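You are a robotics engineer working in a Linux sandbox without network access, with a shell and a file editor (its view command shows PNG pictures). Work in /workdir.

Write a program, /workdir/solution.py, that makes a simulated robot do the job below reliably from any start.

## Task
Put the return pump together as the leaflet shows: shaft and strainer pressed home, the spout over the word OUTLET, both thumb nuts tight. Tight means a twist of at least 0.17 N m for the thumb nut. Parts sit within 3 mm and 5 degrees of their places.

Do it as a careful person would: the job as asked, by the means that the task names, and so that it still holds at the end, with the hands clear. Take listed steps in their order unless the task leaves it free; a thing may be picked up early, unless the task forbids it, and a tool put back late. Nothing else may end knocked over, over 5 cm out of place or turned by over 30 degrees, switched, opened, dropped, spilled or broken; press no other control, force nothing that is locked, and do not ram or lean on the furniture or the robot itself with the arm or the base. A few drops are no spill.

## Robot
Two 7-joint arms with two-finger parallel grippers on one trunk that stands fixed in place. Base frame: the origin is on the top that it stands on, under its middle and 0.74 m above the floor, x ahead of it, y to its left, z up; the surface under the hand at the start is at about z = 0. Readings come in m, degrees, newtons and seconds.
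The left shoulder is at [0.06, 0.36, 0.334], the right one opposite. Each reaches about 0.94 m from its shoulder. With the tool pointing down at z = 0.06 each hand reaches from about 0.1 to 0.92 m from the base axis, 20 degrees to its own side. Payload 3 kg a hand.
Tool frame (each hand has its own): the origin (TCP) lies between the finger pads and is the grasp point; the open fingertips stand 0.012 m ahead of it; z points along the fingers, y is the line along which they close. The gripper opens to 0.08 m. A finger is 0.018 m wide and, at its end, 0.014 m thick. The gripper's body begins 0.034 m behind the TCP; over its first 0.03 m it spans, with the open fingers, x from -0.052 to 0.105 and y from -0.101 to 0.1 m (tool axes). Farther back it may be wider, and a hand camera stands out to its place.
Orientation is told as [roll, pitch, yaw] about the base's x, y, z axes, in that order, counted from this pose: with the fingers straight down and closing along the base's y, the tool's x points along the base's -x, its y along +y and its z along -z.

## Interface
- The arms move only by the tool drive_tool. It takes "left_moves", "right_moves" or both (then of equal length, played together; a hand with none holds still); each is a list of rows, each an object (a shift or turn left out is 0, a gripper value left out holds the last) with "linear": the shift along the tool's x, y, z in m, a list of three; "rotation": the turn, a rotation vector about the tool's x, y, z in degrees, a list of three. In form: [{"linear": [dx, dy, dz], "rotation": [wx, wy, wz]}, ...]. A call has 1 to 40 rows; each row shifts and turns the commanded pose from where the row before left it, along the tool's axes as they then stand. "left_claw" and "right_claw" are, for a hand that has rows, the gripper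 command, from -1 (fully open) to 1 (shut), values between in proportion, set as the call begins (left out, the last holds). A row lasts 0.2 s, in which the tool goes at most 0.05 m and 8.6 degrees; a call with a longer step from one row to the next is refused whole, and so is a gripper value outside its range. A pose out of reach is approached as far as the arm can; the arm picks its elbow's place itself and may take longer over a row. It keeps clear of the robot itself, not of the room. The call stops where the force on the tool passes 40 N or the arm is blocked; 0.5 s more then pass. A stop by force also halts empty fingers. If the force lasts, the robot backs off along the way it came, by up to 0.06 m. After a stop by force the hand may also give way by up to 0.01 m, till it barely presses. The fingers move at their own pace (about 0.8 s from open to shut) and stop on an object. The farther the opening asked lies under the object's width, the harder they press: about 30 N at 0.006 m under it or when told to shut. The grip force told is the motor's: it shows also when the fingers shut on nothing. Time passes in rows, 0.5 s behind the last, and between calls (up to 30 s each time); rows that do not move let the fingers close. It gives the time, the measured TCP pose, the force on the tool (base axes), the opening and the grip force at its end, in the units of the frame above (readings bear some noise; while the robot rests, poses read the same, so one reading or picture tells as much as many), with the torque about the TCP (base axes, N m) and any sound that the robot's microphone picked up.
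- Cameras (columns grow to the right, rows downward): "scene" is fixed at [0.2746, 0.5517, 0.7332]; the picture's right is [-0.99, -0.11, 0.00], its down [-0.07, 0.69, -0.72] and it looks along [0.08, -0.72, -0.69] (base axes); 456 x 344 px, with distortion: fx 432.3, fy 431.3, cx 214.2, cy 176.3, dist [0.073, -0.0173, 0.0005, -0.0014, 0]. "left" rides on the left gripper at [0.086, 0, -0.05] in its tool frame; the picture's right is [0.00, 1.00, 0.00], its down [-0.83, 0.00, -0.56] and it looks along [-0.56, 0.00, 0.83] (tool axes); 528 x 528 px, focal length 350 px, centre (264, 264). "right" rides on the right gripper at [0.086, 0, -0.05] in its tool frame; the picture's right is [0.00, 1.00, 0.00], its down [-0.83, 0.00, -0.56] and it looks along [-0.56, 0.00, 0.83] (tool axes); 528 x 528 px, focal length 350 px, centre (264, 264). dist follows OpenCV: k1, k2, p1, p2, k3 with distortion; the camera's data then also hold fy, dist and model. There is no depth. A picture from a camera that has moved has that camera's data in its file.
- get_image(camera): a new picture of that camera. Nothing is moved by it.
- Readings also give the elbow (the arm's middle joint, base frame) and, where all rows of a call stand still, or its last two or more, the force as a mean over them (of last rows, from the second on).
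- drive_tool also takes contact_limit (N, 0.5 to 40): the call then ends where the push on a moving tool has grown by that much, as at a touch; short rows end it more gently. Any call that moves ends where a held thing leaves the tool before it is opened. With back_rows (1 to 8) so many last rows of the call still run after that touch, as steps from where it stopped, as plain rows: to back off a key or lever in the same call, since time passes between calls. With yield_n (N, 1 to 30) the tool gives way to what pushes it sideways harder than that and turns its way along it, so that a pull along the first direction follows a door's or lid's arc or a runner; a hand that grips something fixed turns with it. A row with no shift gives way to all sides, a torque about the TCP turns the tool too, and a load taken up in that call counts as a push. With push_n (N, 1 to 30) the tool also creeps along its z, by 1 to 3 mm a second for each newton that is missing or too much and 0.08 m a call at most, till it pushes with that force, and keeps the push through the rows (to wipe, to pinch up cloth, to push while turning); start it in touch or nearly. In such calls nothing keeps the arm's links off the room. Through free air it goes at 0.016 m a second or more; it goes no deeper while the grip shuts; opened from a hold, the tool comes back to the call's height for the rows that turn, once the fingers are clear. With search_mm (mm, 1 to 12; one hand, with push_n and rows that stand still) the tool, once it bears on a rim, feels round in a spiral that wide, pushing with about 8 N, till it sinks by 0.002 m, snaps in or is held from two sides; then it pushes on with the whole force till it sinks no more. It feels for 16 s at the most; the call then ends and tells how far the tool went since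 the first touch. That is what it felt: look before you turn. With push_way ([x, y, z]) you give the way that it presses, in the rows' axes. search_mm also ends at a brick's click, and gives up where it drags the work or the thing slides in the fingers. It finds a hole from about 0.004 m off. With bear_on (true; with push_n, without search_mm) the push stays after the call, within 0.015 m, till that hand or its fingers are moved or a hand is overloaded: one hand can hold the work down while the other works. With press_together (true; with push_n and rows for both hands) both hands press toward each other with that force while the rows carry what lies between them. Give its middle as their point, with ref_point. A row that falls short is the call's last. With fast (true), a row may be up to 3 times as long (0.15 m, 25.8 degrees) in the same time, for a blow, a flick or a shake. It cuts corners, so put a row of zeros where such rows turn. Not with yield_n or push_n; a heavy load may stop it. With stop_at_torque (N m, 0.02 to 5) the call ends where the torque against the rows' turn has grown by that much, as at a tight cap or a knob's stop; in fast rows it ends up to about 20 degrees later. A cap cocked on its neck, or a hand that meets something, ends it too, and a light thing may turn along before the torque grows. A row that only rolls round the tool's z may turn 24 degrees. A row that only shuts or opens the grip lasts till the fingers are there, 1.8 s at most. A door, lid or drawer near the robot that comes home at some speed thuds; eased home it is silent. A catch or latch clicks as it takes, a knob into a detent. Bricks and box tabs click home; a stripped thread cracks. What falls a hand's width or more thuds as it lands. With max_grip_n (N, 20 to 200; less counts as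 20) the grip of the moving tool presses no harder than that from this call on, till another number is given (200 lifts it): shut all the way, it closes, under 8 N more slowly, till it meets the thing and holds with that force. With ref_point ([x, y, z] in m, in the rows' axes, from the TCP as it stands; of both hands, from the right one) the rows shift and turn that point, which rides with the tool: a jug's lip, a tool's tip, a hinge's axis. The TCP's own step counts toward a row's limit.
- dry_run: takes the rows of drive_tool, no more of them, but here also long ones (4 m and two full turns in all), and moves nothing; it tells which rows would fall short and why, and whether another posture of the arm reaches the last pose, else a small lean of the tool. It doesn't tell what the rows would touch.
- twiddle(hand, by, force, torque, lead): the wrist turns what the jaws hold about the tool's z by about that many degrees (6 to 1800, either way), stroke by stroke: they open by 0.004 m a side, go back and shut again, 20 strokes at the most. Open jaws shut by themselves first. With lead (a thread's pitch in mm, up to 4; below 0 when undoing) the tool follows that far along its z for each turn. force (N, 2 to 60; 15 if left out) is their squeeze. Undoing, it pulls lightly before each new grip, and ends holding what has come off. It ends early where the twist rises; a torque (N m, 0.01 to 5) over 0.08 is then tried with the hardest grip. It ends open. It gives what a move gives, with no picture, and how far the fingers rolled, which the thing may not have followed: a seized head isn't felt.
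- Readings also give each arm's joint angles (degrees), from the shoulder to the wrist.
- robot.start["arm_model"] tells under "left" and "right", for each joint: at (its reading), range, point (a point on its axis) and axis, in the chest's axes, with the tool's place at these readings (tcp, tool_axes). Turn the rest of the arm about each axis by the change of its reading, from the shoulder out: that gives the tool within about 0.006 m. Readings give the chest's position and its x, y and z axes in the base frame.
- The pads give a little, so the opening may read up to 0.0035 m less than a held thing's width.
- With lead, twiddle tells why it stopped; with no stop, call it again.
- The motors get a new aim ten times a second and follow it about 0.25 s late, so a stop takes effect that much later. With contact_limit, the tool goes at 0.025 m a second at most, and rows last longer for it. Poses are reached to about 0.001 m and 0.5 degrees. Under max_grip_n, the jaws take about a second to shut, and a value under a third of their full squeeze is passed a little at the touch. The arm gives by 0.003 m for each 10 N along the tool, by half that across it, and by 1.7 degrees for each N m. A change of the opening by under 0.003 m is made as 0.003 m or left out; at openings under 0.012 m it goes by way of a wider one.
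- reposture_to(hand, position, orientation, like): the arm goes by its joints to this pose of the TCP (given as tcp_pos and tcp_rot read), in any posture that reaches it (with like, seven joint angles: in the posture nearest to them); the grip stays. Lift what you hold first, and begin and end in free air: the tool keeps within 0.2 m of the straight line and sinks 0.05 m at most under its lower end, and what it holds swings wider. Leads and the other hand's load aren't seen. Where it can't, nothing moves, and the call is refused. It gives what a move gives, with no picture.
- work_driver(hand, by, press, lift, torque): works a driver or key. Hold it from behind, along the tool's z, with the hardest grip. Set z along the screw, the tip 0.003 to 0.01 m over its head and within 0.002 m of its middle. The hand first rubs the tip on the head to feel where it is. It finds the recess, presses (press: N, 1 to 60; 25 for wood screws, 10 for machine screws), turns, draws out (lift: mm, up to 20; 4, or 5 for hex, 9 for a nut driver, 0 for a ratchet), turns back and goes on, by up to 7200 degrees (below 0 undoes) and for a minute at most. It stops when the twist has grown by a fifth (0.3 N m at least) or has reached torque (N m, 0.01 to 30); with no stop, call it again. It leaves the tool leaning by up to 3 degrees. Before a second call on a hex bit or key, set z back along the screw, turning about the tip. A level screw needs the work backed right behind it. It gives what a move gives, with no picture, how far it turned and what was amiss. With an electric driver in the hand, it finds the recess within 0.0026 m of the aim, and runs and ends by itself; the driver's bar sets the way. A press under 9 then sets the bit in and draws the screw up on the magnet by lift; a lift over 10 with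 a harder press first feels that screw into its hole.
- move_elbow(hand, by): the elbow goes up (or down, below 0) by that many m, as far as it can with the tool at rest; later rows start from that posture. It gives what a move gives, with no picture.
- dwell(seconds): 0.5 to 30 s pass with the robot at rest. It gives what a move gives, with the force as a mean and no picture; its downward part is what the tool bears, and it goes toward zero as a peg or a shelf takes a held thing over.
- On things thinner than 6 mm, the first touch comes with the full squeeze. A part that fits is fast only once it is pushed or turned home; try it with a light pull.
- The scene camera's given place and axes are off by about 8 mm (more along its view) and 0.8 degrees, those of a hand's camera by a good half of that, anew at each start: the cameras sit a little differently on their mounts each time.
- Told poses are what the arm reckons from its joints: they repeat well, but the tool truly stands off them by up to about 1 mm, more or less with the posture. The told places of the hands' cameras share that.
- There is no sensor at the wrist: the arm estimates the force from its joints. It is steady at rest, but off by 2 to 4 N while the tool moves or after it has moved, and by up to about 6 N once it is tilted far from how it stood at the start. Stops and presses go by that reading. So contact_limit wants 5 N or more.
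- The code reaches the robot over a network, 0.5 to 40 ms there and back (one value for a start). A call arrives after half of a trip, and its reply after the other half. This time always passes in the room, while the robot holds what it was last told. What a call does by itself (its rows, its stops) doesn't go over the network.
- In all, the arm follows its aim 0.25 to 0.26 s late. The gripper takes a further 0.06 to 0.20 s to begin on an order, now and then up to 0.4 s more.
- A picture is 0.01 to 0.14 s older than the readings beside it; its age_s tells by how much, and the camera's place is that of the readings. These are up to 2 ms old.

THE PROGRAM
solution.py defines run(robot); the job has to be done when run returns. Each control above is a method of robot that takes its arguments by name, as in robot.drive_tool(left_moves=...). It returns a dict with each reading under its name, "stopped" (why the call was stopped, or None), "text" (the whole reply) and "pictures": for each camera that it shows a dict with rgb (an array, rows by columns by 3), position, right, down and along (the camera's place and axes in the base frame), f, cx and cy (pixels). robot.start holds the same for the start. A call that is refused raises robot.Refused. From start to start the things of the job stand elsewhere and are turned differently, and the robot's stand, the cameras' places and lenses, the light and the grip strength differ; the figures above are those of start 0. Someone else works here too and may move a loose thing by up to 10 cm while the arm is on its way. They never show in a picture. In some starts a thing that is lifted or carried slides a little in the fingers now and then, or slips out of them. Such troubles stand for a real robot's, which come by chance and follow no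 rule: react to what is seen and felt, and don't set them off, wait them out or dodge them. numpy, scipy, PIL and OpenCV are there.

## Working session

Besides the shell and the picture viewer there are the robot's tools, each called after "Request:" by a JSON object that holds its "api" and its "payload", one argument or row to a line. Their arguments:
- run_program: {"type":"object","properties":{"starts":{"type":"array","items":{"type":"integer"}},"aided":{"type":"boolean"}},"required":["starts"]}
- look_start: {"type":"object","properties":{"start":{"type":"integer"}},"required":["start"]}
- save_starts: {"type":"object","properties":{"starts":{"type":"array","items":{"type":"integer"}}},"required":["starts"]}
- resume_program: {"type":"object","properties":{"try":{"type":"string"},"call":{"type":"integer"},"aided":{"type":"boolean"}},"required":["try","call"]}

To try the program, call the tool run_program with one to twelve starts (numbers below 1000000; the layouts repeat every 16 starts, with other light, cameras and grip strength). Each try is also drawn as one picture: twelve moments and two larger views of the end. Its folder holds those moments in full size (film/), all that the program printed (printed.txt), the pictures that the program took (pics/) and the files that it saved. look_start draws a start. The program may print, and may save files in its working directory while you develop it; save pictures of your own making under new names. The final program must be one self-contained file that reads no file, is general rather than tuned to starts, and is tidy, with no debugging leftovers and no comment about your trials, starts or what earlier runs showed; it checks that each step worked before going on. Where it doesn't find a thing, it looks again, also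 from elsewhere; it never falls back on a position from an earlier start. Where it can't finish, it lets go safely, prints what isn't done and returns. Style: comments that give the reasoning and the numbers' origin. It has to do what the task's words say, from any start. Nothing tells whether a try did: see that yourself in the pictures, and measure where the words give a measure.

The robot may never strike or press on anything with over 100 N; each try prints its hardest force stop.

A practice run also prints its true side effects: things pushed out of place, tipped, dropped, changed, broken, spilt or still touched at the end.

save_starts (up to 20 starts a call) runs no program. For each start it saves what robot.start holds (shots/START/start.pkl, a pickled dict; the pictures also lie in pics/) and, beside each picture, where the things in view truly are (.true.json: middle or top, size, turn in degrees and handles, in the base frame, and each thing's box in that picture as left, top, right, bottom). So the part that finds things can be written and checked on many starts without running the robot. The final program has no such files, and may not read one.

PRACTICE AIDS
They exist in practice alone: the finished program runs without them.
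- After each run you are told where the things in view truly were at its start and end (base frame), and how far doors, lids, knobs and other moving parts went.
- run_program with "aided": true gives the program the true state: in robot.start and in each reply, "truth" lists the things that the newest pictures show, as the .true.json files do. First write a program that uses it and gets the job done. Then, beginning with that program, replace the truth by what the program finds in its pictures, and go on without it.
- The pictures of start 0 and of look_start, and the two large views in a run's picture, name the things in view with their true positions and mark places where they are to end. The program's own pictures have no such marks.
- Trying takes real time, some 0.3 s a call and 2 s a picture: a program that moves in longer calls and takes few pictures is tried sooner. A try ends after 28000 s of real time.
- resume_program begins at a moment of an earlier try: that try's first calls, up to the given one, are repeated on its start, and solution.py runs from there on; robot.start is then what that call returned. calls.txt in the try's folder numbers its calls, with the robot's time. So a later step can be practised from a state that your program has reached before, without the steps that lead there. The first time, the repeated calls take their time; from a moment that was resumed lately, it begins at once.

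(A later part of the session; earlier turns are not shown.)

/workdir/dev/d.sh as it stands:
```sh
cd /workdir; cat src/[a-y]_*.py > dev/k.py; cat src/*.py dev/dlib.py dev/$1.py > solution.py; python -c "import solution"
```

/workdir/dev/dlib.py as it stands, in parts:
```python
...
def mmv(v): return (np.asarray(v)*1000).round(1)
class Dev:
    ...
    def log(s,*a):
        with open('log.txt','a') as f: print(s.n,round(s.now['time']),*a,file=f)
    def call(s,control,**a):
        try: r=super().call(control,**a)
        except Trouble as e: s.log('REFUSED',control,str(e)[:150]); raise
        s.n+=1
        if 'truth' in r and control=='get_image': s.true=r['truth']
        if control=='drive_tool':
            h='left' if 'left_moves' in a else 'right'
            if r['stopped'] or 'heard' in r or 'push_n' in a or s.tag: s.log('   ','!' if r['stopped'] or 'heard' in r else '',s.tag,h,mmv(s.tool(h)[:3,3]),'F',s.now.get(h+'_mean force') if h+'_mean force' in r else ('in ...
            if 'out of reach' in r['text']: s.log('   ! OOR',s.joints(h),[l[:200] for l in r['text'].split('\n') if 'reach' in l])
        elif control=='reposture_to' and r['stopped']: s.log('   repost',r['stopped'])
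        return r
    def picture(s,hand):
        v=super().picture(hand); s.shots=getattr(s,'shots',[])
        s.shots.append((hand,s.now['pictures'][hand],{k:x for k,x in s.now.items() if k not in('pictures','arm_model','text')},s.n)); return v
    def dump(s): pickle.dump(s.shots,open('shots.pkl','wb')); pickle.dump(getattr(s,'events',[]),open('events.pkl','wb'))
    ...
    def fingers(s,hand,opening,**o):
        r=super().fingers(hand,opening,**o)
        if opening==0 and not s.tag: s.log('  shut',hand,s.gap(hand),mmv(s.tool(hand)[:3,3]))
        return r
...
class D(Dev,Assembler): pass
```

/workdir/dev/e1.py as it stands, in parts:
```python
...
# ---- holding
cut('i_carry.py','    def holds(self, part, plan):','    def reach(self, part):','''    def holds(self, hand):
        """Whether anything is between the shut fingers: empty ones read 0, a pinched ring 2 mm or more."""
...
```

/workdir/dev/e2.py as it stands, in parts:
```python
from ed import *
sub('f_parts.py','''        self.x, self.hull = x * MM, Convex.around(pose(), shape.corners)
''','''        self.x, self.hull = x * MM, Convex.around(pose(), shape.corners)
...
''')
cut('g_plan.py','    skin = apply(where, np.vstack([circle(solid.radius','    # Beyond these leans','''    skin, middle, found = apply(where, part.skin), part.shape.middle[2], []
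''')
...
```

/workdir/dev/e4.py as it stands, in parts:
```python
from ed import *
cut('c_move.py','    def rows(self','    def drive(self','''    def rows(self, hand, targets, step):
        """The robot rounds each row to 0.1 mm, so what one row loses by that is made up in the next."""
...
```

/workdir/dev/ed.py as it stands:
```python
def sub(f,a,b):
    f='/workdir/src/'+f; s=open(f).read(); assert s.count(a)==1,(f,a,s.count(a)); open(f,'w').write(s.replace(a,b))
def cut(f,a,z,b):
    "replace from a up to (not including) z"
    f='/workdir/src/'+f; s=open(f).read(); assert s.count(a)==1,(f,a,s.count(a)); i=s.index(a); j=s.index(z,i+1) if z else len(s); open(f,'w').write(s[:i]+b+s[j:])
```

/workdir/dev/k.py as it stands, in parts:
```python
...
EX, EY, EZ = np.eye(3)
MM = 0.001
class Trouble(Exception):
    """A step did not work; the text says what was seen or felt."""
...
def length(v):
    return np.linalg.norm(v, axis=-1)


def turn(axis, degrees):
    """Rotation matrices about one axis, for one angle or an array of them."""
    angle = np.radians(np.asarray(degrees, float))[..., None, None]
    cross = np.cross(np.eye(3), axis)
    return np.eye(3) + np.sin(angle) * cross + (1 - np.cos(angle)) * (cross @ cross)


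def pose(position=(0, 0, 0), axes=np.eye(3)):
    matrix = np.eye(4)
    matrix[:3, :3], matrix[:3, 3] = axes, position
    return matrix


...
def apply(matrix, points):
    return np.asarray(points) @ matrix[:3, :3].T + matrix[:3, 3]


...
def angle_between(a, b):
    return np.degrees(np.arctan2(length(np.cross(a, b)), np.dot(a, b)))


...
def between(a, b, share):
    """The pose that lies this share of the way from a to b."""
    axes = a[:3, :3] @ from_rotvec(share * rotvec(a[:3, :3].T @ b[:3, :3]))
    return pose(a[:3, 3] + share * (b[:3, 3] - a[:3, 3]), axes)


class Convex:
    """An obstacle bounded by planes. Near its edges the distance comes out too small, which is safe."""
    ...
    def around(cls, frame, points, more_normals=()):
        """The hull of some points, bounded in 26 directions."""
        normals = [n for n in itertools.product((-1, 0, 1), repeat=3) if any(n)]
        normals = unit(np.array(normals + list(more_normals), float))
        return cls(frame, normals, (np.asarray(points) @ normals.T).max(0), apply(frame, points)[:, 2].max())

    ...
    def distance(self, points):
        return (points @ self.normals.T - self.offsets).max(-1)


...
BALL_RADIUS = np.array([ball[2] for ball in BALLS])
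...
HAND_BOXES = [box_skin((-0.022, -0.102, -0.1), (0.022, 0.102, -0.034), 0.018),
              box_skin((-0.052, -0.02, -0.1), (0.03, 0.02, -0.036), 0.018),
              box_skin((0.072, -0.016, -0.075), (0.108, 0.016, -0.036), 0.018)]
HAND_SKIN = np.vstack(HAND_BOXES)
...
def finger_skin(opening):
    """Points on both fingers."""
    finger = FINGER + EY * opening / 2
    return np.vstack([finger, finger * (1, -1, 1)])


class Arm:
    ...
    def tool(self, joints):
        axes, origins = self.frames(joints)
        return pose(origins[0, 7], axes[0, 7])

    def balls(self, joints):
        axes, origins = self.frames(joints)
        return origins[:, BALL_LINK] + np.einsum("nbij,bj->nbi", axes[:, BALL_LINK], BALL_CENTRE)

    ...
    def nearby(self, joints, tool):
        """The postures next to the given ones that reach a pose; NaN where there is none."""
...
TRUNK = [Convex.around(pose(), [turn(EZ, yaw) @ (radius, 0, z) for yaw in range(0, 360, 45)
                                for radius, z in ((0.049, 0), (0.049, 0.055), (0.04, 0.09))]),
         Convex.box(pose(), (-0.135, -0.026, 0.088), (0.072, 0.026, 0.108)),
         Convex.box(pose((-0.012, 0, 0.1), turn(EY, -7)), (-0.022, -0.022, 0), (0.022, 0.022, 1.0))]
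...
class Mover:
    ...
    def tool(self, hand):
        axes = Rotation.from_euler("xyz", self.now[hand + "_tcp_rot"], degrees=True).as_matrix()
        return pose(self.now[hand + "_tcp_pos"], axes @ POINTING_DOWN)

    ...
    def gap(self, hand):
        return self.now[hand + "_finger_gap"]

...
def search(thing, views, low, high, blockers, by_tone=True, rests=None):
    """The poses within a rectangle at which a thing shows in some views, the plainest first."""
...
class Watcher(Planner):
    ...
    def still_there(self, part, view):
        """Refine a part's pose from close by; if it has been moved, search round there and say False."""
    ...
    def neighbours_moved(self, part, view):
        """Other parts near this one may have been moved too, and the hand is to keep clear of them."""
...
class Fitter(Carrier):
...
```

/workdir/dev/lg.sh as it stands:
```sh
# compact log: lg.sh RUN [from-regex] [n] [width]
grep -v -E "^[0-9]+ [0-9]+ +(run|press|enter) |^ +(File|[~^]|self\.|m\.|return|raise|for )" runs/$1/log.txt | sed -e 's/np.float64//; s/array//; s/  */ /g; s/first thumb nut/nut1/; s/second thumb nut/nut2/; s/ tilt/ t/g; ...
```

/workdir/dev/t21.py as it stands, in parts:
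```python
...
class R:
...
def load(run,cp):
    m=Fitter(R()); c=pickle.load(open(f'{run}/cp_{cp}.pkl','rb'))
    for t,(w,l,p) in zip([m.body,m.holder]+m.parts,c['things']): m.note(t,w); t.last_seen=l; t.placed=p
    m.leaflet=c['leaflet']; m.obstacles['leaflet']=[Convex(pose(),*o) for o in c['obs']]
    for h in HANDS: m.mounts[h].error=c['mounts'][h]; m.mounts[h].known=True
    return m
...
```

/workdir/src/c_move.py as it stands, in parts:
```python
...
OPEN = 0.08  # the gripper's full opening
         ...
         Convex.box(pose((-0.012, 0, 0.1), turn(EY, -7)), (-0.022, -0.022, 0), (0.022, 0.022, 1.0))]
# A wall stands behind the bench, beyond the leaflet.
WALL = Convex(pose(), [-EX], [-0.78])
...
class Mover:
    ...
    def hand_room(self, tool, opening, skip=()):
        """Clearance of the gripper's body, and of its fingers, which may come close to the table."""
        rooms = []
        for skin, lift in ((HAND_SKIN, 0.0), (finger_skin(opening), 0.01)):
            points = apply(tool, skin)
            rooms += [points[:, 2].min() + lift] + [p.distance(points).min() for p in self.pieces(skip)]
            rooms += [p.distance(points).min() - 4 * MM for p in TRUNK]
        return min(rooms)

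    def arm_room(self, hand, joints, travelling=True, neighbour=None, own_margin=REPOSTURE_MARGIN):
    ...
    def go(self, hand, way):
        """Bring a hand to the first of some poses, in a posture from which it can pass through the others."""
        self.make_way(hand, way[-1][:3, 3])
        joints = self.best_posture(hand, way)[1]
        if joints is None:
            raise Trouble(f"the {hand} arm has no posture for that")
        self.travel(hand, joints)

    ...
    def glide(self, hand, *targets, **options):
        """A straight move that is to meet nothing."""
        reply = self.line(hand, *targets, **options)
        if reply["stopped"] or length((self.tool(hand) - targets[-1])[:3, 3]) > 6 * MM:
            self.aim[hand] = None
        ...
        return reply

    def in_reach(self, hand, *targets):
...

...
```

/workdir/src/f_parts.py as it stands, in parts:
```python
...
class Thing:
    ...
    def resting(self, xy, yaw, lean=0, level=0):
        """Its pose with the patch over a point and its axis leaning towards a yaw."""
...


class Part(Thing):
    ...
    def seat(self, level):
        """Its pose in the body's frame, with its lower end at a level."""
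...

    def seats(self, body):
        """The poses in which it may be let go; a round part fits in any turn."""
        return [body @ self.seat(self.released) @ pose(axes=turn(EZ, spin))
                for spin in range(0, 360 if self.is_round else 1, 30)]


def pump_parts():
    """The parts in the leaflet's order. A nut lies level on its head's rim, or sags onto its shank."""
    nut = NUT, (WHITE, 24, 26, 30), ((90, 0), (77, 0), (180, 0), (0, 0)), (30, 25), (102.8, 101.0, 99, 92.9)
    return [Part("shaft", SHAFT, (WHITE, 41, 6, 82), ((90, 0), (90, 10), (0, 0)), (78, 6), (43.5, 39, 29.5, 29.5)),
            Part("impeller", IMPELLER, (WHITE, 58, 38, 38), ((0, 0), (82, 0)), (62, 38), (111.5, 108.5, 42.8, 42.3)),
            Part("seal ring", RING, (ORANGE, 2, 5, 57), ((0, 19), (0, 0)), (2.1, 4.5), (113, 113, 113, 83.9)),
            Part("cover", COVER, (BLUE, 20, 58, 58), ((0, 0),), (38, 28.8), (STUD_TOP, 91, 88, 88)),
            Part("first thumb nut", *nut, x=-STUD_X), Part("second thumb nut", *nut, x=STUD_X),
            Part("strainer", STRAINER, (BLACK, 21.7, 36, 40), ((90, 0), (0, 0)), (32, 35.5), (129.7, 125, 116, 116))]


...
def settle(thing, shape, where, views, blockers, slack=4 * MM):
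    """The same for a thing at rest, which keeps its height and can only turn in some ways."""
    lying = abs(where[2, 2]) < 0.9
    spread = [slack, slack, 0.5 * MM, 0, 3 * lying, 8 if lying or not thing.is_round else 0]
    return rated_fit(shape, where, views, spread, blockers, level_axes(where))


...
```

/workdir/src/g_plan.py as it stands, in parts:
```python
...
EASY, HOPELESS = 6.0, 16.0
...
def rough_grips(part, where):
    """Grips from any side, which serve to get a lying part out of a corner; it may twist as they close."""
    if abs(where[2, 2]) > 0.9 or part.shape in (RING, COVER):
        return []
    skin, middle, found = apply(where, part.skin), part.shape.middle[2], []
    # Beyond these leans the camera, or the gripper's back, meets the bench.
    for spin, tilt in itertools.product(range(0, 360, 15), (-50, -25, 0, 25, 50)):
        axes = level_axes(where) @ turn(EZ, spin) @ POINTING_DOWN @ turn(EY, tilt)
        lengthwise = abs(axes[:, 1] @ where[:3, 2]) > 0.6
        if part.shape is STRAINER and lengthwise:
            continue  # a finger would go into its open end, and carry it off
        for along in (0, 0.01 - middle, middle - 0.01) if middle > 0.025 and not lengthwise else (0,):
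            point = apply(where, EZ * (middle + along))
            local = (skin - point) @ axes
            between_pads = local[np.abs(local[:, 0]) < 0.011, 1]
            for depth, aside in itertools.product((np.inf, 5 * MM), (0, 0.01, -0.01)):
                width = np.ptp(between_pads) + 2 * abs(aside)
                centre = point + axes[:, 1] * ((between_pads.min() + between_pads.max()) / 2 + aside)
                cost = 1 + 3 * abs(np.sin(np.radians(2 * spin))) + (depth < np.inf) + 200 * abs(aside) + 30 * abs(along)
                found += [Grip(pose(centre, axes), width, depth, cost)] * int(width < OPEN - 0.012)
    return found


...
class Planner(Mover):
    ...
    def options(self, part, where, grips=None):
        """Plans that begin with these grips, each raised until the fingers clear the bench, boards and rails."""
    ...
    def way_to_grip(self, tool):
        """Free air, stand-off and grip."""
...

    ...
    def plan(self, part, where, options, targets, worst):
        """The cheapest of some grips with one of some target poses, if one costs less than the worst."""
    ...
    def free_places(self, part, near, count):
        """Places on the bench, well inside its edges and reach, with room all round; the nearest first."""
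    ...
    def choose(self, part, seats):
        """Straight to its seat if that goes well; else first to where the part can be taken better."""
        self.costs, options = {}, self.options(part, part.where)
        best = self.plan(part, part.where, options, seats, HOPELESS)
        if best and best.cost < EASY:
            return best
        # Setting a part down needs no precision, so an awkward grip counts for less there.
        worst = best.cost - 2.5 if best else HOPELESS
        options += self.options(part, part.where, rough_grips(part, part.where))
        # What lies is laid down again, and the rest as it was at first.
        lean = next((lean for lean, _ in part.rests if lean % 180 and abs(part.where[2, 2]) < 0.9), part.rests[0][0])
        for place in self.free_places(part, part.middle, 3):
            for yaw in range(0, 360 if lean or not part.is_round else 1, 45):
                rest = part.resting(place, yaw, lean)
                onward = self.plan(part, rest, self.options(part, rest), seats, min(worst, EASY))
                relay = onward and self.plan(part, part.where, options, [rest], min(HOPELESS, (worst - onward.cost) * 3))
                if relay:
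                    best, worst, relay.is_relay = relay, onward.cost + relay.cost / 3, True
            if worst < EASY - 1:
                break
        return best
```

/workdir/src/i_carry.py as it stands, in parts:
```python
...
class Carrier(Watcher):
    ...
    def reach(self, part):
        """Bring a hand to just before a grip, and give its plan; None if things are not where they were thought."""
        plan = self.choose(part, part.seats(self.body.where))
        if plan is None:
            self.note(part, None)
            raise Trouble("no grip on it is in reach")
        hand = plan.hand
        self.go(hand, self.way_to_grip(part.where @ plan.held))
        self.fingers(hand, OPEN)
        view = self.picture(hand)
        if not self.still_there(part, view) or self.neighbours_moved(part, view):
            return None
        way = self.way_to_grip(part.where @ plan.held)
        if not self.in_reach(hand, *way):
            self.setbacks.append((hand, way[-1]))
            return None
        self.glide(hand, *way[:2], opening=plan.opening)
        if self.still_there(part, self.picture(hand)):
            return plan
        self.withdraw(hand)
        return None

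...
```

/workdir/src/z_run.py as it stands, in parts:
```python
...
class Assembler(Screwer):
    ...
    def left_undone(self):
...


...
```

```bash
cd /workdir/dev && cat > t38.py <<'E'
from t21 import *
import re
from scipy.optimize import least_squares
data,ql,qr,here=pickle.load(open('../runs/047_start0/dry.pkl','rb'))
m=Fitter(R()); m.now['left_joint angles']=ql; m.now['right_joint angles']=qr; arm=m.arms['left']
B=[]
for way,n,t in data:
    g=re.search(r'short: row (\d+) \(row \d+: ([^;]*); short by ([\d.]+) m and ([\d.]+) deg',t)
    if not g or int(g[1])!=n+1 or float(g[4])>0.5 or float(g[3])>0.127: continue
    c,d=way[2:]; T=between(d,c,float(g[3])/0.13); q=ql
    for a,b in zip([here]+way[:3],way[:3]+[T]):
        for s in np.linspace(0,1,8)[1:]: q=arm.nearby(np.nan_to_num(q),between(a,b,s))[0]
    if np.isfinite(q).all(): B.append((T,q,g[2][19:],(d-c)[1,3]<-0.02))
print(len(B))
others=m.arms['right'].balls(qr)[0]
rows=[]
for T,q,why,foot in B:
    b=arm.balls(q)[0]; D=length(b[:,None]-others)-BALL_RADIUS[:,None]-BALL_RADIUS; D[:5]=9
    i,j=np.unravel_index(D.argmin(),D.shape)
    sk=apply(T,np.vstack([HAND_SKIN,finger_skin(0.045)])); tr=[p.distance(sk) for p in TRUNK]
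    k=np.argmin([x.min() for x in tr])
    rows.append((foot,why,i,j,D.min()*1000,k,tr[k].min()*1000,tr[k].argmin(),T[2,3]))
import collections
G=collections.defaultdict(list)
for r in rows: G[(r[0],r[1],r[2],r[3]) if r[0] else (r[0],r[1],r[5],int(r[7]//100))].append(r[4] if r[0] else r[6])
for k,v in sorted(G.items()): print(k,len(v),np.percentile(v,[0,50,100]).round())
pickle.dump(B,open('/tmp/B.pkl','wb')); print([len(h) for h in HAND_BOXES])
E
python t38.py
```

```text
300
(np.False_, '(1 is at the shoulder)', np.int64(1), 1) 1 [-5. -5. -5.]
(np.False_, "the robot's body", np.int64(0), 0) 9 [-16.  -9.  -1.]
(np.False_, "the robot's body", np.int64(0), 1) 20 [-20. -10.   2.]
(np.False_, "the robot's body", np.int64(0), 3) 22 [-20.  -1.  10.]
(np.False_, "the robot's body", np.int64(1), 0) 8 [-10.  -6.  -2.]
(np.False_, "the robot's body", np.int64(1), 1) 8 [-10.  -5.  -1.]
(np.False_, "the robot's body", np.int64(1), 3) 2 [-10.  -6.  -2.]
(np.False_, "the robot's body", np.int64(2), 1) 1 [-6. -6. -6.]
(np.False_, "the robot's body", np.int64(2), 3) 1 [-12. -12. -12.]
(np.True_, 'the other arm', np.int64(19), np.int64(4)) 5 [-3.  5. 13.]
(np.True_, 'the other arm', np.int64(19), np.int64(5)) 4 [ 3. 13. 16.]
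(np.True_, 'the other arm', np.int64(22), np.int64(2)) 2 [ 5. 11. 16.]
(np.True_, 'the other arm', np.int64(22), np.int64(3)) 1 [9. 9. 9.]
(np.True_, 'the other arm', np.int64(23), np.int64(2)) 3 [-1.  4.  5.]
(np.True_, 'the other arm', np.int64(23), np.int64(3)) 1 [5. 5. 5.]
(np.True_, 'the other arm', np.int64(28), np.int64(0)) 1 [32. 32. 32.]
(np.True_, 'the other arm', np.int64(28), np.int64(2)) 1 [28. 28. 28.]
(np.True_, 'the other arm', np.int64(31), np.int64(0)) 3 [19. 21. 38.]
(np.True_, 'the other arm', np.int64(32), np.int64(0)) 3 [19. 22. 25.]
(np.True_, "the robot's body", np.int64(19), np.int64(4)) 6 [-3.  5. 13.]
(np.True_, "the robot's body", np.int64(19), np.int64(5)) 1 [16. 16. 16.]
(np.True_, "the robot's body", np.int64(22), np.int64(2)) 6 [ 5.  9. 25.]
(np.True_, "the robot's body", np.int64(22), np.int64(3)) 7 [11. 17. 22.]
(np.True_, "the robot's body", np.int64(23), np.int64(2)) 12 [-5.  3. 14.]
(np.True_, "the robot's body", np.int64(23), np.int64(3)) 3 [17. 26. 31.]
(np.True_, "the robot's body", np.int64(24), np.int64(0)) 43 [15. 22. 28.]
(np.True_, "the robot's body", np.int64(24), np.int64(2)) 9 [25. 30. 34.]
(np.True_, "the robot's body", np.int64(27), np.int64(0)) 28 [14. 22. 27.]
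(np.True_, "the robot's body", np.int64(27), np.int64(2)) 9 [26. 31. 36.]
(np.True_, "the robot's body", np.int64(28), np.int64(0)) 15 [12. 19. 26.]
(np.True_, "the robot's body", np.int64(28), np.int64(2)) 7 [24. 26. 30.]
(np.True_, "the robot's body", np.int64(31), np.int64(0)) 30 [-4. 16. 29.]
(np.True_, "the robot's body", np.int64(32), np.int64(0)) 28 [-5. 10. 32.]
[194, 96, 44]
```

```bash
cd /workdir/dev && cat > t39.py <<'E'
from t21 import *
from scipy.optimize import least_squares
B=[b for b in pickle.load(open('/tmp/B.pkl','rb')) if b[3]]
C=np.array([0.06,-0.36,0])
def foot(p):
    r0,r1,px,py,h=p[:5]
    pts=[turn(EZ,a)@(r,0,z) for a in range(0,360,15) for r,z in ((r0,0),(r1,h))]+[(px,s*py,0) for s in (1,-1)]+[(-0.14,s*0.08,z) for s in (1,-1) for z in (0,0.07)]
    N=[turn(EZ,a)@turn(EY,-e)@EX for a in range(0,360,15) for e in (0,6,12,18)]
    return Convex.around(pose(C),pts,N)
def parts(p,T):
    f=foot(p); return [f.distance(apply(T,s)).min() for s in HAND_BOXES+[finger_skin(0.045)]]
low=[b for b in B if b[2]=="the robot's body"]
def res(p): return np.array([min(np.array(parts(p,b[0]))+[0,p[5],p[6],p[7]]) for b in low])*1000
s=least_squares(res,[0.095,0.08,0.0,0.11,0.14,0,0,0],loss='soft_l1',f_scale=2,diff_step=None,x_scale=0.01); r=res(s.x)
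print((s.x*1000).round(1),np.percentile(r,[0,5,25,50,75,95,100]).round(1))
for b,x in zip(low,r):
    if abs(x)>5: print(round(x),(np.array(parts(s.x,b[0]))*1000).round(),(b[0][:3,3]-C).round(3),round(angle_between(b[0][:3,2],-EZ)))
E
python t39.py | head -50
```

```text
[104.8  90.    6.8 100.6 140.8  -4.3  -0.    7.1] [-13.2  -6.9  -3.3  -0.3   3.9   9.2  38. ]
-5 [ -5.  55. 115.  39.] [0.115 0.145 0.012] 20
38 [ 69.  42. 167. 104.] [0.141 0.188 0.012] 28
10 [ 10.  61. 137.  55.] [0.093 0.177 0.06 ] 7
5 [ 36.  10. 131.  44.] [0.083 0.137 0.06 ] 0
-5 [ -0.   2.  75. -12.] [0.04  0.116 0.012] 44
-9 [  8.   0.  67. -16.] [0.091 0.062 0.012] 52
5 [  5.  38. 128.  43.] [0.119 0.139 0.06 ] 6
15 [ 23.  20. 132.  45.] [0.097 0.151 0.012] 8
7 [  7.  78. 128.  63.] [0.136 0.172 0.012] 24
5 [  5.  86. 113.  58.] [0.138 0.154 0.03 ] 1
-6 [ 14.  -0.  68. -13.] [0.038 0.094 0.012] 52
-9 [-9. 21. 92.  6.] [0.068 0.131 0.012] 35
-6 [ -6.  31. 105.  21.] [0.087 0.138 0.012] 27
5 [  5.  84. 115.  59.] [0.12  0.178 0.012] 28
-6 [ -6.  44. 117.  35.] [0.066 0.167 0.012] 12
13 [ 13.  49. 139.  57.] [0.123 0.163 0.012] 14
5 [30. 19. 85. -2.] [0.037 0.117 0.03 ] 52
-7 [ 14.  -0.  68. -14.] [0.071 0.076 0.012] 52
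5 [  5.  27. 122.  33.] [0.073 0.152 0.06 ] 4
-5 [ -5.  39. 101.  21.] [0.098 0.132 0.012] 36
6 [  6.  85. 121.  59.] [0.104 0.177 0.06 ] 1
7 [  7.  89. 114.  59.] [0.117 0.173 0.03 ] 5
14 [ 14.  20. 127.  53.] [0.103 0.168 0.012] 23
5 [  5.  86. 119.  59.] [0.107 0.183 0.012] 15
5 [  5.  18. 121.  38.] [0.094 0.152 0.03 ] 14
-5 [ -5.  26. 104.  18.] [0.084 0.136 0.012] 23
-7 [-7. 32. 91. 11.] [0.064 0.138 0.03 ] 42
5 [ 40.  10. 135.  54.] [0.091 0.143 0.03 ] 9
11 [ 11.  90. 120.  65.] [0.135 0.165 0.06 ] 24
6 [28. 22. 85. -1.] [0.096 0.085 0.03 ] 53
15 [37. 21. 94.  7.] [0.089 0.088 0.06 ] 48
5 [ 32.  10. 109.  18.] [0.076 0.105 0.06 ] 30
-12 [-12.   9.  66. -14.] [0.053 0.109 0.012] 53
6 [  6.  82. 126.  60.] [0.095 0.184 0.06 ] 9
-5 [ -5.  32. 107.  22.] [0.091 0.137 0.012] 25
6 [  6.  86. 115.  60.] [0.133 0.168 0.012] 24
-7 [-7. 25. 93.  9.] [0.076 0.131 0.012] 36
13 [38. 30. 90.  6.] [0.08  0.103 0.06 ] 54
5 [  5.  86. 113.  57.] [0.119 0.164 0.06 ] 21
-6 [-6. 53. 95. 29.] [0.091 0.146 0.012] 46
6 [32. 20. 83. -1.] [0.04  0.112 0.03 ] 54
7 [ 33.  11. 130.  44.] [0.078 0.143 0.06 ] 2
7 [ 40.  12. 138.  61.] [0.12  0.141 0.012] 15
-13 [-13.  12.  69. -12.] [0.051 0.114 0.012] 53
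-8 [ -8.  20. 105.  15.] [0.058 0.142 0.03 ] 22
10 [ 10.  59. 136.  56.] [0.12  0.159 0.06 ] 9
-7 [  2.   5.  66. -14.] [0.068 0.095 0.012] 53
-6 [-6. 45. 95. 23.] [0.088 0.141 0.012] 43
5 [ 38.   9. 127.  37.] [0.084 0.121 0.06 ] 12
```

```bash
cd /workdir/dev && cat > e3.py <<'E'
from ed import *
sub('c_move.py','''# A wall stands behind''','''# The robot keeps a hand out of a cone round each arm's foot, as dry runs towards it tell.
FEET = [Convex.around(pose((0.06, side * 0.36, 0)),
                      [turn(EZ, yaw) @ (radius, 0, z) for yaw in range(0, 360, 15) for radius, z in ((0.1, 0), (0.086, 0.14))],
                      [turn(EZ, yaw) @ (1, 0, 0.1) for yaw in range(0, 360, 15)]) for side in (1, -1)]
# A wall stands behind''')
sub('c_move.py','''            rooms += [p.distance(points).min() - 4 * MM for p in TRUNK]
''','''            rooms += [p.distance(points).min() - 4 * MM for p in TRUNK]
            rooms += [p.distance(points).min() + lift for p in FEET]
''')
sub('f_parts.py','''    lying = abs(where[2, 2]) < 0.9
    spread = [slack, slack, 0.5 * MM, 0, 3 * lying, 8''','''    lying = abs(where[2, 2]) < 0.9
    spread = [slack, slack, 0.5 * MM, 0, 3 * (lying and len(views) > 1), 8''')
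cut('f_parts.py','    def seats(self, body):','def pump_parts','''    def spun(self, where):
        """The poses that are as good as this one: a round part may be turned about its axis."""
        return [where @ pose(axes=turn(EZ, spin)) for spin in range(0, 360 if self.is_round else 1, 30)]

    def seats(self, body):
        """The poses in which it may be let go."""
        return self.spun(body @ self.seat(self.released))


''')
cut('g_plan.py','''        # What lies is laid down again''','''            if worst < EASY - 1''','''        # What lies is laid down again, and the rest as it was at first.
        upright = part.where[2, 2]
        lean = next((lean for lean, _ in part.rests if lean % 180 and abs(upright) < 0.9), part.rests[0][0])
        for place in self.free_places(part, part.middle, 3):
            for yaw in range(0, 360 if lean or not part.is_round else 1, 45):
                rest = part.resting(place, yaw, lean)
                onward = self.plan(part, rest, self.options(part, rest), seats, min(worst, EASY))
                # The hand cannot lean far enough to lay down what stands on its head, but it can tip it past its balance.
                laid = part.resting(place, yaw, 125) if upright < -0.9 else rest
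                relay = onward and self.plan(part, part.where, options, part.spun(laid) if abs(upright) > 0.9 else [laid],
                                             min(HOPELESS, (worst - onward.cost) * 3))
                if relay:
                    best, worst, relay.is_relay = relay, onward.cost + relay.cost / 3, True
''')
sub('i_carry.py','''        self.fingers(hand, OPEN)
        view = self.picture(hand)
        if not self.still_there(part, view) or self.neighbours_moved(part, view):
            return None
        way = self.way_to_grip(part.where @ plan.held)
        if not self.in_reach(hand, *way):
            self.setbacks.append((hand, way[-1]))
            return None
        self.glide(hand, *way[:2], opening=plan.opening)
''','''        self.fingers(hand, OPEN)
        view = self.picture(hand)
        if not self.still_there(part, view) or self.neighbours_moved(part, view):
            return None
        way = self.way_to_grip(part.where @ plan.held)
        self.fingers(hand, plan.opening)
        if not self.in_reach(hand, *way):
            self.setbacks.append((hand, way[-1]))
            return None
        self.glide(hand, *way[:2])
''')
E
python e3.py; sh build.sh; python - <<'E'
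s=open('/workdir/dev/dlib.py').read()
s=s.replace("        elif control=='reposture_to'","        elif control=='dry_run' and 'fall short' in r['text']: s.log('   dry',r['text'][26:200])\n        elif control=='reposture_to'")
open('/workdir/dev/dlib.py','w').write(s)
E
(timeout 550 python t36.py 4 "[180,77,90,0]" 3 > /tmp/a.txt &  timeout 550 python t36.py 6 "[180,90,0]" 2 > /tmp/b.txt; wait); cat /tmp/a.txt; echo; cat /tmp/b.txt
```

```text
0 1lR(1s) 1l(0s) 4r(0s)
1 3rR(5s) 0r(0s) 1r(1s)
2 6lR(9s) 2l(2s) NONE[ 77. -12.]y0(6s)
3 4l(0s) 4l(0s) 2lR(5s)
4 4lR(4s) 3lR(7s) 1l(1s)
5 7lR(7s) 10rR(14s) NONE[157.  77.]y32(9s)
6 2lR(5s) 2rR(5s) 2lR(6s)
7 3lR(5s) 1l(2s) 3l(0s)
8 2lR(5s) 2lR(2s) 3r(0s)
9 5lR(4s) 4lR(3s) 4rR(3s)
10 2r(0s) 5l(0s) 1l(2s)
11 3lR(6s) 3l(1s) 11rR(9s)
12 1l(1s) 1l(1s) 1lR(2s)
13 3rR(3s) 4rR(4s) 5rR(8s)
14 4rR(5s) 1r(0s) 1r(1s)
15 4rR(5s) 4rR(17s) 1r(1s)

0 2r(0s) 4r(1s)
1 0l(1s) NONE[ 245. -219.]y-8(4s)
2 2r(1s) 1r(0s)
3 4l(1s) NONE[ 200. -306.]y-48(4s)
4 NONE[ 320. -382.]y115(4s) NONE[ 361. -417.]y163(4s)
5 1l(0s) 2l(0s)
6 2l(0s) NONE[125.   8.]y-81(4s)
7 2l(1s) 2lR(2s)
8 1l(1s) 2r(1s)
9 NONE[ 351. -533.]y-133(4s) 2r(3s)
10 8lR(6s) 2r(1s)
11 6r(0s) 2r(3s)
12 NONE[148. -77.]y31(4s) NONE[ 175. -145.]y72(4s)
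13 0r(0s) 0r(0s)
14 7l(2s) 3r(2s)
15 NONE[ 287. -359.]y-46(4s) NONE[ 416. -407.]y93(5s)
```

```bash
cd /workdir/dev && cat > e4.py <<'E'
from ed import *
sub('g_plan.py','''    """Grips from any side, which serve to get a lying part out of a corner; it may twist as they close."""
    if abs(where[2, 2]) > 0.9 or''','''    """Grips from any side, which serve to get a part that is not upright out of a corner; it may twist as they close."""
    if where[2, 2] > 0.9 or''')
E
python e4.py; cat > x8.py <<'E'
class Drop(D):
    dropped=('shaft',); left=None
    def drive(s,hand,rows,opening=None,**o):
        if s.carried and s.carried.hand==hand and s.left is not None and not o and len(rows)>1:
            if s.left<len(rows)-1:
                k=max(1,s.left); s.left=None; s.dropped+=(s.cur,)
                super().drive(hand,rows[:k])
                super().drive(hand,rows[k:k+4],min(OPEN,max(0.0125,s.gap(hand)+0.007)))
                s.fingers(hand,0); s.aim[hand]=None; s.log('DROPPED',s.cur,mmv(s.tool(hand)[:3,3]))
                raise Trouble('test drop')
            s.left-=len(rows)
        return super().drive(hand,rows,opening,**o)
    def take(s,part,plan):
        s.cur=part.name; rng=np.random.default_rng(int(s.now['time']*100))
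        s.left=None if s.cur in s.dropped else int(rng.integers(6,20))
        return super().take(part,plan)
    def take_aim(s,*a):
        s.left=None; return super().take_aim(*a)
def run(robot):
    m=Drop(robot)
    for work in (m.assemble,m.stand_back):
        try: work()
        except Exception as e: m.log(traceback.format_exc()); print('FAILED',repr(e))
    m.log('END',m.left_undone(),'cpu',round(time.process_time())); print(m.left_undone() or 'done'); m.dump()
E
sh d.sh x8;  timeout 300 python t36.py 6 "[180]" 1 | tr '\n' ' '
```

```text
0 8lR(17s) 1 3lR(8s) 2 3rR(7s) 3 6lR(21s) 4 5lR(9s) 5 3lR(4s) 6 5lR(6s) 7 3lR(3s) 8 3lR(3s) 9 4rR(4s) 10 3lR(6s) 11 6rR(37s) 12 4lR(32s) 13 2lR(4s) 14 4lR(42s) 15 3rR(6s) 
```

Request:
{"api": "run_program", "payload": {
  "starts": [1,3,4,6,8,12],
  "aided": true
}}

```text
start 1: the program ran to its end; ended at 1587 s after 1114 calls; force stops 0; side effects: none; picture: runs/048_start1/film.png
truly, at the start (base frame, m): impeller middle [0.459, 0.158, 0.033], turned 159.0 degrees; orange seal ring middle [0.12, 0.164, 0.021], turned -106.0 degrees; blue pump cover middle [0.392, -0.161, 0.021], turned 116.0 degrees; ceramic shaft middle [0.146, 0.254, 0.051], turned -106.0 degrees; thumb nut middle [0.248, -0.341, 0.013], turned 43.0 degrees; thumb nut middle [0.398, -0.494, 0.013], turned -46.0 degrees; intake strainer middle [0.224, -0.225, 0.018], turned 157.0 degrees; leaflet middle [0.578, -0.157, 0.133], turned -91.0 degrees
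truly, at the end (base frame, m): impeller middle [0.291, -0.02, 0.075], turned -90.0 degrees; blue pump cover middle [0.273, -0.02, 0.109], turned -90.0 degrees; thumb nut middle [0.29, -0.066, 0.111], turned -156.0 degrees; thumb nut middle [0.29, 0.026, 0.111], turned -34.0 degrees; intake strainer middle [0.29, -0.02, 0.138], turned 70.0 degrees; leaflet middle [0.578, -0.157, 0.133], turned -91.0 degrees; pump parts holder middle [0.13, 0.198, 0.014], turned -106.0 degrees
impeller: test drop
impeller: the left hand did not arrive: stopped in row 4 (left hand): the held thing left the tool; the commanded pose is now the measured one
impeller: the right hand did not arrive: stopped in row 8 (right hand): the held thing left the tool; the commanded pose is now the measured one
seal ring: test drop
cover: test drop
first thumb nut: test drop
second thumb nut: test drop
strainer: test drop
done

start 3: the program ran to its end; ended at 1740 s after 1160 calls; force stops 1, the hardest at 40 N; side effects: none; picture: runs/048_start3/film.png
truly, at the start (base frame, m): impeller middle [0.294, 0.348, 0.033], turned -131.0 degrees; orange seal ring middle [0.153, 0.472, 0.021], turned -116.0 degrees; blue pump cover middle [0.294, -0.034, 0.021], turned 11.0 degrees; ceramic shaft middle [0.194, 0.555, 0.051], turned -116.0 degrees; thumb nut middle [0.369, -0.19, 0.013], turned 103.0 degrees; thumb nut middle [0.27, -0.142, 0.013], turned 19.0 degrees; intake strainer middle [0.191, -0.249, 0.018], turned 74.0 degrees
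truly, at the end (base frame, m): blue pump cover middle [0.275, 0.181, 0.109], turned -90.0 degrees; thumb nut middle [0.29, 0.134, 0.111], turned 127.0 degrees; thumb nut middle [0.29, 0.226, 0.111], turned 111.0 degrees; intake strainer middle [0.291, 0.181, 0.138], turned -33.0 degrees; leaflet middle [0.512, 0.311, 0.133], turned -85.0 degrees; pump parts holder middle [0.168, 0.503, 0.014], turned -116.0 degrees
impeller: test drop
seal ring: test drop
seal ring: the right hand did not arrive: stopped in row 9 (right hand): the held thing left the tool; the commanded pose is now the measured one
cover: test drop
first thumb nut: test drop
second thumb nut: test drop
strainer: test drop
done

start 4: the program ran to its end; ended at 3715 s after 2263 calls; force stops 0; side effects: none; picture: runs/048_start4/film.png
truly, at the start (base frame, m): impeller middle [0.221, 0.069, 0.033], turned -158.0 degrees; orange seal ring middle [0.128, 0.135, 0.021], turned -83.0 degrees; blue pump cover middle [0.144, -0.094, 0.021], turned 12.0 degrees; ceramic shaft middle [0.118, 0.227, 0.051], turned -83.0 degrees; thumb nut middle [0.203, -0.211, 0.013], turned 101.0 degrees; thumb nut middle [0.216, -0.279, 0.013], turned 35.0 degrees; intake strainer middle [0.35, -0.424, 0.018], turned 14.0 degrees; leaflet middle [0.65, -0.04, 0.133], turned -82.0 degrees
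truly, at the end (base frame, m): blue pump cover middle [0.274, -0.12, 0.109], turned -90.0 degrees; thumb nut middle [0.146, -0.377, 0.011], turned 34.0 degrees; thumb nut middle [0.29, -0.074, 0.112], turned 46.0 degrees; intake strainer middle [0.35, -0.424, 0.018], turned 14.0 degrees
impeller: test drop
seal ring: test drop
seal ring: the right hand did not arrive: stopped in row 7 (right hand): the held thing left the tool; the commanded pose is now the measured one
cover: test drop
cover: the left hand did not arrive: stopped in row 5 (left hand): the held thing left the tool; the commanded pose is now the measured one
first thumb nut: test drop
second thumb nut: test drop
second thumb nut: no grip on it is in reach
second thumb nut: no grip on it is in reach
second thumb nut: no grip on it is in reach
second thumb nut: the second thumb nut was not found
second thumb nut: no grip on it is in reach
second thumb nut: no grip on it is in reach
second thumb nut: no grip on it is in reach
second thumb nut: no grip on it is in reach
second thumb nut: no grip on it is in reach
second thumb nut: no grip on it is in reach
FAILED Trouble('the second thumb nut could not be fitted')
['second thumb nut not fitted', 'strainer not fitted', 'first thumb nut not tight', 'second thumb nut not tight']

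start 6: the program ran to its end; ended at 1252 s after 731 calls; force stops 0; side effects: none; picture: runs/048_start6/film.png
truly, at the start (base frame, m): impeller middle [0.341, 0.344, 0.033], turned 67.0 degrees; orange seal ring middle [0.109, 0.509, 0.021], turned -74.0 degrees; blue pump cover middle [0.215, -0.058, 0.021], turned 116.0 degrees; ceramic shaft middle [0.084, 0.599, 0.051], turned -74.0 degrees; thumb nut middle [0.368, 0.276, 0.013], turned 126.0 degrees; thumb nut middle [0.339, 0.104, 0.013], turned -36.0 degrees; intake strainer middle [0.109, -0.053, 0.018], turned 175.0 degrees; leaflet middle [0.552, 0.276, 0.133], turned -92.0 degrees; pump parts holder middle [0.099, 0.543, 0.014], turned -74.0 degrees
truly, at the end (base frame, m): impeller middle [0.338, 0.27, 0.016], turned 121.0 degrees; orange seal ring middle [0.109, 0.509, 0.021], turned -75.0 degrees; blue pump cover middle [0.215, -0.058, 0.021], turned 116.0 degrees; ceramic shaft middle [0.24, 0.23, 0.071], turned 178.0 degrees; thumb nut middle [0.407, 0.256, 0.011], turned -30.0 degrees; thumb nut middle [0.339, 0.104, 0.013], turned -36.0 degrees; intake strainer middle [0.109, -0.053, 0.018], turned 175.0 degrees; leaflet middle [0.552, 0.276, 0.133], turned -92.0 degrees; pump parts holder middle [0.1, 0.543, 0.014], turned -75.0 degrees
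impeller: test drop
impeller: the impeller was not found
impeller: it does not show on its seat
impeller: it does not show on its seat
impeller: it does not show on its seat
impeller: it does not show on its seat
impeller: it does not show on its seat
impeller: it does not show on its seat
impeller: it does not show on its seat
impeller: it does not show on its seat
impeller: it does not show on its seat
FAILED Trouble('the impeller could not be fitted')
['impeller not fitted', 'seal ring not fitted', 'cover not fitted', 'first thumb nut not fitted', 'second thumb nut not fitted', 'strainer not fitted', 'first thumb nut not tight', 'second thumb nut not tight']

start 8: the program ran to its end; ended at 1686 s after 1176 calls; force stops 0; side effects: none; picture: runs/048_start8/film.png
truly, at the start (base frame, m): impeller middle [0.072, 0.196, 0.033], turned -87.0 degrees; orange seal ring middle [0.184, 0.201, 0.021], turned -75.0 degrees; blue pump cover middle [0.342, -0.436, 0.021], turned -163.0 degrees; thumb nut middle [0.158, -0.215, 0.013], turned 54.0 degrees; thumb nut middle [0.355, -0.187, 0.013], turned 105.0 degrees; intake strainer middle [0.338, -0.129, 0.018], turned -6.0 degrees; leaflet middle [0.553, -0.038, 0.133], turned -70.0 degrees
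truly, at the end (base frame, m): impeller middle [0.29, -0.02, 0.075], turned 60.0 degrees; blue pump cover middle [0.274, -0.019, 0.109], turned -90.0 degrees; thumb nut middle [0.29, -0.066, 0.111], turned 115.0 degrees; thumb nut middle [0.29, 0.026, 0.111], turned 95.0 degrees; intake strainer middle [0.29, -0.019, 0.138], turned -123.0 degrees; leaflet middle [0.553, -0.038, 0.133], turned -70.0 degrees
impeller: test drop
seal ring: the fingers did not get hold of it
seal ring: the fingers did not get hold of it
seal ring: test drop
cover: test drop
first thumb nut: test drop
second thumb nut: test drop
strainer: test drop
done

start 12: the program ran to its end; ended at 1636 s after 1083 calls; force stops 0; side effects: none; picture: runs/048_start12/film.png
truly, at the start (base frame, m): impeller middle [0.121, 0.223, 0.033], turned 70.0 degrees; orange seal ring middle [0.256, 0.188, 0.021], turned -124.0 degrees; blue pump cover middle [0.236, -0.506, 0.021], turned -141.0 degrees; ceramic shaft middle [0.308, 0.265, 0.051], turned -124.0 degrees; thumb nut middle [0.176, 0.056, 0.013], turned 164.0 degrees; thumb nut middle [0.279, -0.16, 0.013], turned -127.0 degrees; intake strainer middle [0.125, -0.114, 0.018], turned -16.0 degrees; leaflet middle [0.557, 0.056, 0.133], turned -111.0 degrees
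truly, at the end (base frame, m): blue pump cover middle [0.275, -0.02, 0.109], turned -90.0 degrees; thumb nut middle [0.29, 0.026, 0.111], turned -107.0 degrees; thumb nut middle [0.29, -0.066, 0.111], turned -132.0 degrees; intake strainer middle [0.291, -0.02, 0.138], turned 17.0 degrees; leaflet middle [0.557, 0.056, 0.133], turned -111.0 degrees; pump parts holder middle [0.276, 0.218, 0.014], turned -124.0 degrees
impeller: test drop
seal ring: test drop
cover: test drop
first thumb nut: test drop
second thumb nut: test drop
strainer: test drop
done
```

```bash
cd /workdir && sh dev/lg.sh 048_start6 "DROPPED impeller" 150 150 | grep -v -E "refit" | awk '/onpump/{if($6<0.5)next} {print}' | head -70
```

```text
141 221 DROPPED impeller [394.8 246.8 184.8]
141 221 TROUBLE impeller test drop ['mount', 'carry', 'go', 'travel', 'leg', 'glide', 'line', 'drive']
144 224 suspect est [339. 268.9 17.1] t 82.0 | err [-1. 1.1 -1.1] t 82 z [-0.012, 0.044] shot 21
150 233 INSPECT impeller 0.0 est [338.9 268.9 16.9] t 82.2 | err [-0.9 1.1 -0.9] t 82 z [-0.012, 0.044] shot 23
150 233 suspect est [220.6 157.1 17.1] t 82.0 | err [117.4 112.9 -1.1] t 82 z [-0.012, 0.044] shot 23
159 243 INSPECT impeller 0.0 est [221.7 155.5 17. ] t 82.7 | err [116.3 114.5 -1. ] t 82 z [-0.012, 0.044] shot 25
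162 246 suspect est [338.7 268.8 17.1] t 82.0 | err [-0.7 1.2 -1.1] t 82 z [-0.012, 0.044] shot 26
169 257 INSPECT impeller 0.0 est [338.4 269.1 17.1] t 82.1 | err [-0.4 0.9 -1.1] t 82 z [-0.012, 0.044] shot 28
183 284 onpump impeller 1 0.5 [-0. 0. 0.1] est [241.1 229.5 75.2] t 0.4 | err [ 96.9 40.5 -59.2] t 82 z [-0.012, 0.044] shot 31
183 284 suspect est [108.8 518.2 17.1] t 82.0 | err [ 229.2 -248.2 -1.1] t 82 z [-0.012, 0.044] shot 31
192 301 INSPECT impeller 0.0 est [106.5 517.9 17. ] t 81.2 | err [ 231.5 -247.9 -1. ] t 82 z [-0.012, 0.044] shot 33
192 301 suspect est [232.5 249.1 116. ] t 0.0 | err [ 105.5 20.9 -100. ] t 82 z [-0.012, 0.044] shot 33
205 322 INSPECT impeller 0.02 est [233.9 253.4 121.7] t 14.0 | err [ 104.1 16.6 -105.7] t 82 z [-0.012, 0.044] shot 35
215 344 suspect est [315.3 224.4 100.6] t 82.0 | err [ 22.7 45.6 -84.6] t 82 z [-0.012, 0.044] shot 36
228 371 INSPECT impeller 0.0 est [315. 223.6 100.6] t 81.9 | err [ 23. 46.4 -84.6] t 82 z [-0.012, 0.044] shot 38
228 371 suspect est [253.2 174. 17.1] t 82.0 | err [84.8 96. -1.1] t 82 z [-0.012, 0.044] shot 38
236 380 INSPECT impeller 0.0 est [252.6 174.1 17. ] t 86.1 | err [85.4 95.9 -1. ] t 82 z [-0.012, 0.044] shot 40
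247 400 suspect est [230.6 227.4 100.6] t 82.0 | err [107.4 42.6 -84.6] t 82 z [-0.012, 0.044] shot 41
261 428 INSPECT impeller 0.15 est [227.1 220.7 110. ] t 98.6 | err [110.9 49.3 -94. ] t 82 z [-0.012, 0.044] shot 43
261 428 suspect est [108.2 494.3 17.1] t 82.0 | err [ 229.8 -224.3 -1.1] t 82 z [-0.012, 0.044] shot 43
270 445 INSPECT impeller 0.0 est [107.8 494.1 17.1] t 82.0 | err [ 230.2 -224.1 -1.1] t 82 z [-0.012, 0.044] shot 44
274 451 suspect est [209.6 154. 17.1] t 82.0 | err [128.4 116. -1.1] t 82 z [-0.012, 0.044] shot 45
287 475 INSPECT impeller 0.0 est [209.9 154.7 17. ] t 82.2 | err [128.1 115.3 -1. ] t 82 z [-0.012, 0.044] shot 47
292 485 suspect est [ 233.7 -753.6 32.5] t 0.0 | err [ 104.3 1023.6 -16.5] t 82 z [-0.012, 0.044] shot 48
299 495 INSPECT impeller 0.2 est [ 236.2 -753.6 32.5] t 0.0 | err [ 101.8 1023.6 -16.5] t 82 z [-0.012, 0.044] shot 50
299 495 suspect est [ 234.3 -721.7 32.5] t 0.0 | err [103.7 991.7 -16.5] t 82 z [-0.012, 0.044] shot 50
307 506 INSPECT impeller 0.17 est [ 235.3 -723.8 32.5] t 0.0 | err [102.7 993.8 -16.5] t 82 z [-0.012, 0.044] shot 52
307 506 suspect est [ 153.7 -727.7 32.5] t 0.0 | err [184.3 997.7 -16.5] t 82 z [-0.012, 0.044] shot 52
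314 516 INSPECT impeller 0.17 est [ 152.1 -728.7 32.5] t 0.0 | err [185.9 998.7 -16.5] t 82 z [-0.012, 0.044] shot 54
318 523 suspect est [ 247.1 -703.4 32.5] t 0.0 | err [ 90.9 973.4 -16.5] t 82 z [-0.012, 0.044] shot 55
326 535 INSPECT impeller 0.17 est [ 251.4 -706.7 32.3] t 18.1 | err [ 86.6 976.7 -16.3] t 82 z [-0.012, 0.044] shot 57
326 535 suspect est [ 259.4 -738.5 17.1] t 82.0 | err [ 78.6 1008.5 -1.1] t 82 z [-0.012, 0.044] shot 57
332 543 INSPECT impeller 0.2 est [ 259.7 -739.9 17.1] t 80.5 | err [ 78.3 1009.9 -1.1] t 82 z [-0.012, 0.044] shot 59
332 543 suspect est [ 201.2 -730.5 17.1] t 82.0 | err [ 136.8 1000.5 -1.1] t 82 z [-0.012, 0.044] shot 59
338 548 INSPECT impeller 0.19 est [ 200.1 -732.1 17.1] t 83.8 | err [ 137.9 1002.1 -1.1] t 82 z [-0.012, 0.044] shot 61
345 559 suspect est [314.5 229.1 32.5] t 0.0 | err [ 23.5 40.9 -16.5] t 82 z [-0.012, 0.044] shot 63
353 572 INSPECT impeller 0.16 est [317. 230.9 32.5] t 11.6 | err [ 21. 39.1 -16.5] t 82 z [-0.012, 0.044] shot 65
353 572 suspect est [265.4 172.4 17.1] t 82.0 | err [72.6 97.6 -1.1] t 82 z [-0.012, 0.044] shot 65
361 582 INSPECT impeller 0.0 est [263.5 172.7 17.1] t 84.6 | err [74.5 97.3 -1.1] t 82 z [-0.012, 0.044] shot 67
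361 582 TROUBLE impeller the impeller was not found ['find']
364 585 suspect est [345.2 264.2 17.1] t 82.0 | err [-7.2 5.8 -1.1] t 82 z [-0.012, 0.044] shot 68
370 594 INSPECT impeller 0.0 est [344.7 264.4 17. ] t 81.8 | err [-6.7 5.6 -1. ] t 82 z [-0.012, 0.044] shot 70
370 594 suspect est [244.2 -54.2 17.1] t 82.0 | err [ 93.8 324.2 -1.1] t 82 z [-0.012, 0.044] shot 70
377 602 INSPECT impeller 0.0 est [244.9 -53.8 17.1] t 82.1 | err [ 93.1 323.8 -1.1] t 82 z [-0.012, 0.044] shot 72
377 602 suspect est [274.8 159.2 17.1] t 82.0 | err [ 63.2 110.8 -1.1] t 82 z [-0.012, 0.044] shot 72
383 608 INSPECT impeller 0.0 est [274. 157.7 17.1] t 83.3 | err [ 64. 112.3 -1.1] t 82 z [-0.012, 0.044] shot 74
386 611 suspect est [338.8 268.5 17.1] t 82.0 | err [-0.8 1.5 -1.1] t 82 z [-0.012, 0.044] shot 75
392 620 INSPECT impeller 0.0 est [338.9 268.7 16.8] t 82.3 | err [-0.9 1.3 -0.8] t 82 z [-0.012, 0.044] shot 77
392 620 suspect est [274.1 154.1 17.1] t 82.0 | err [ 63.9 115.9 -1.1] t 82 z [-0.012, 0.044] shot 77
399 627 INSPECT impeller 0.0 est [274.7 155.4 17.1] t 82.3 | err [ 63.3 114.6 -1.1] t 82 z [-0.012, 0.044] shot 79
409 648 suspect est [128.8 496.3 17.1] t 82.0 | err [ 209.2 -226.3 -1.1] t 82 z [-0.012, 0.044] shot 81
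415 660 INSPECT impeller 0.0 est [128.9 495. 17.1] t 82.0 | err [ 209.1 -225. -1.1] t 82 z [-0.012, 0.044] shot 82
419 665 suspect est [108. 518.1 17.1] t 82.0 | err [ 230. -248.1 -1.1] t 82 z [-0.012, 0.044] shot 83
427 680 INSPECT impeller 0.0 est [107.2 517.6 17. ] t 81.6 | err [ 230.8 -247.6 -1. ] t 82 z [-0.012, 0.044] shot 85
432 686 onpump impeller 1 0.81 [ 0. -0. 0.] est [241.6 230. 113.2] t 0.9 | err [ 96.4 40. -97.2] t 82 z [-0.012, 0.044] shot 86
444 721 PRESS True level 41.9
457 736 TROUBLE impeller it does not show on its seat ['confirm']
467 756 onpump impeller 1 0.83 [-0. 0. -0.1] est [241. 229.8 98.1] t 0.5 | err [ 97. 40.2 -82.1] t 82 z [-0.012, 0.044] shot 91
480 790 PRESS True level 41.8
492 804 TROUBLE impeller it does not show on its seat ['confirm']
501 820 onpump impeller 1 0.84 [ 0. -0. -0.] est [241. 229.6 102.1] t 0.5 | err [ 97. 40.4 -86.1] t 82 z [-0.012, 0.044] shot 96
513 854 PRESS True level 42.6
526 869 TROUBLE impeller it does not show on its seat ['confirm']
535 886 onpump impeller 1 0.8 [-0. 0. 0.1] est [240.9 229.5 83.2] t 0.7 | err [ 97.1 40.5 -67.2] t 82 z [-0.012, 0.044] shot 101
547 918 PRESS True level 42.2
560 933 TROUBLE impeller it does not show on its seat ['confirm']
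570 951 onpump impeller 1 0.84 [ 0. 0. -0.] est [241. 229.9 96.1] t 0.6 | err [ 97. 40.1 -80.1] t 82 z [-0.012, 0.044] shot 106
582 983 PRESS True level 42.5
592 993 TROUBLE impeller it does not show on its seat ['confirm']
601 1010 onpump impeller 1 0.77 [-0. 0. -0.1] est [241.1 229.8 99. ] t 0.3 | err [ 96.9 40.2 -83. ] t 82 z [-0.012, 0.044] shot 111
```

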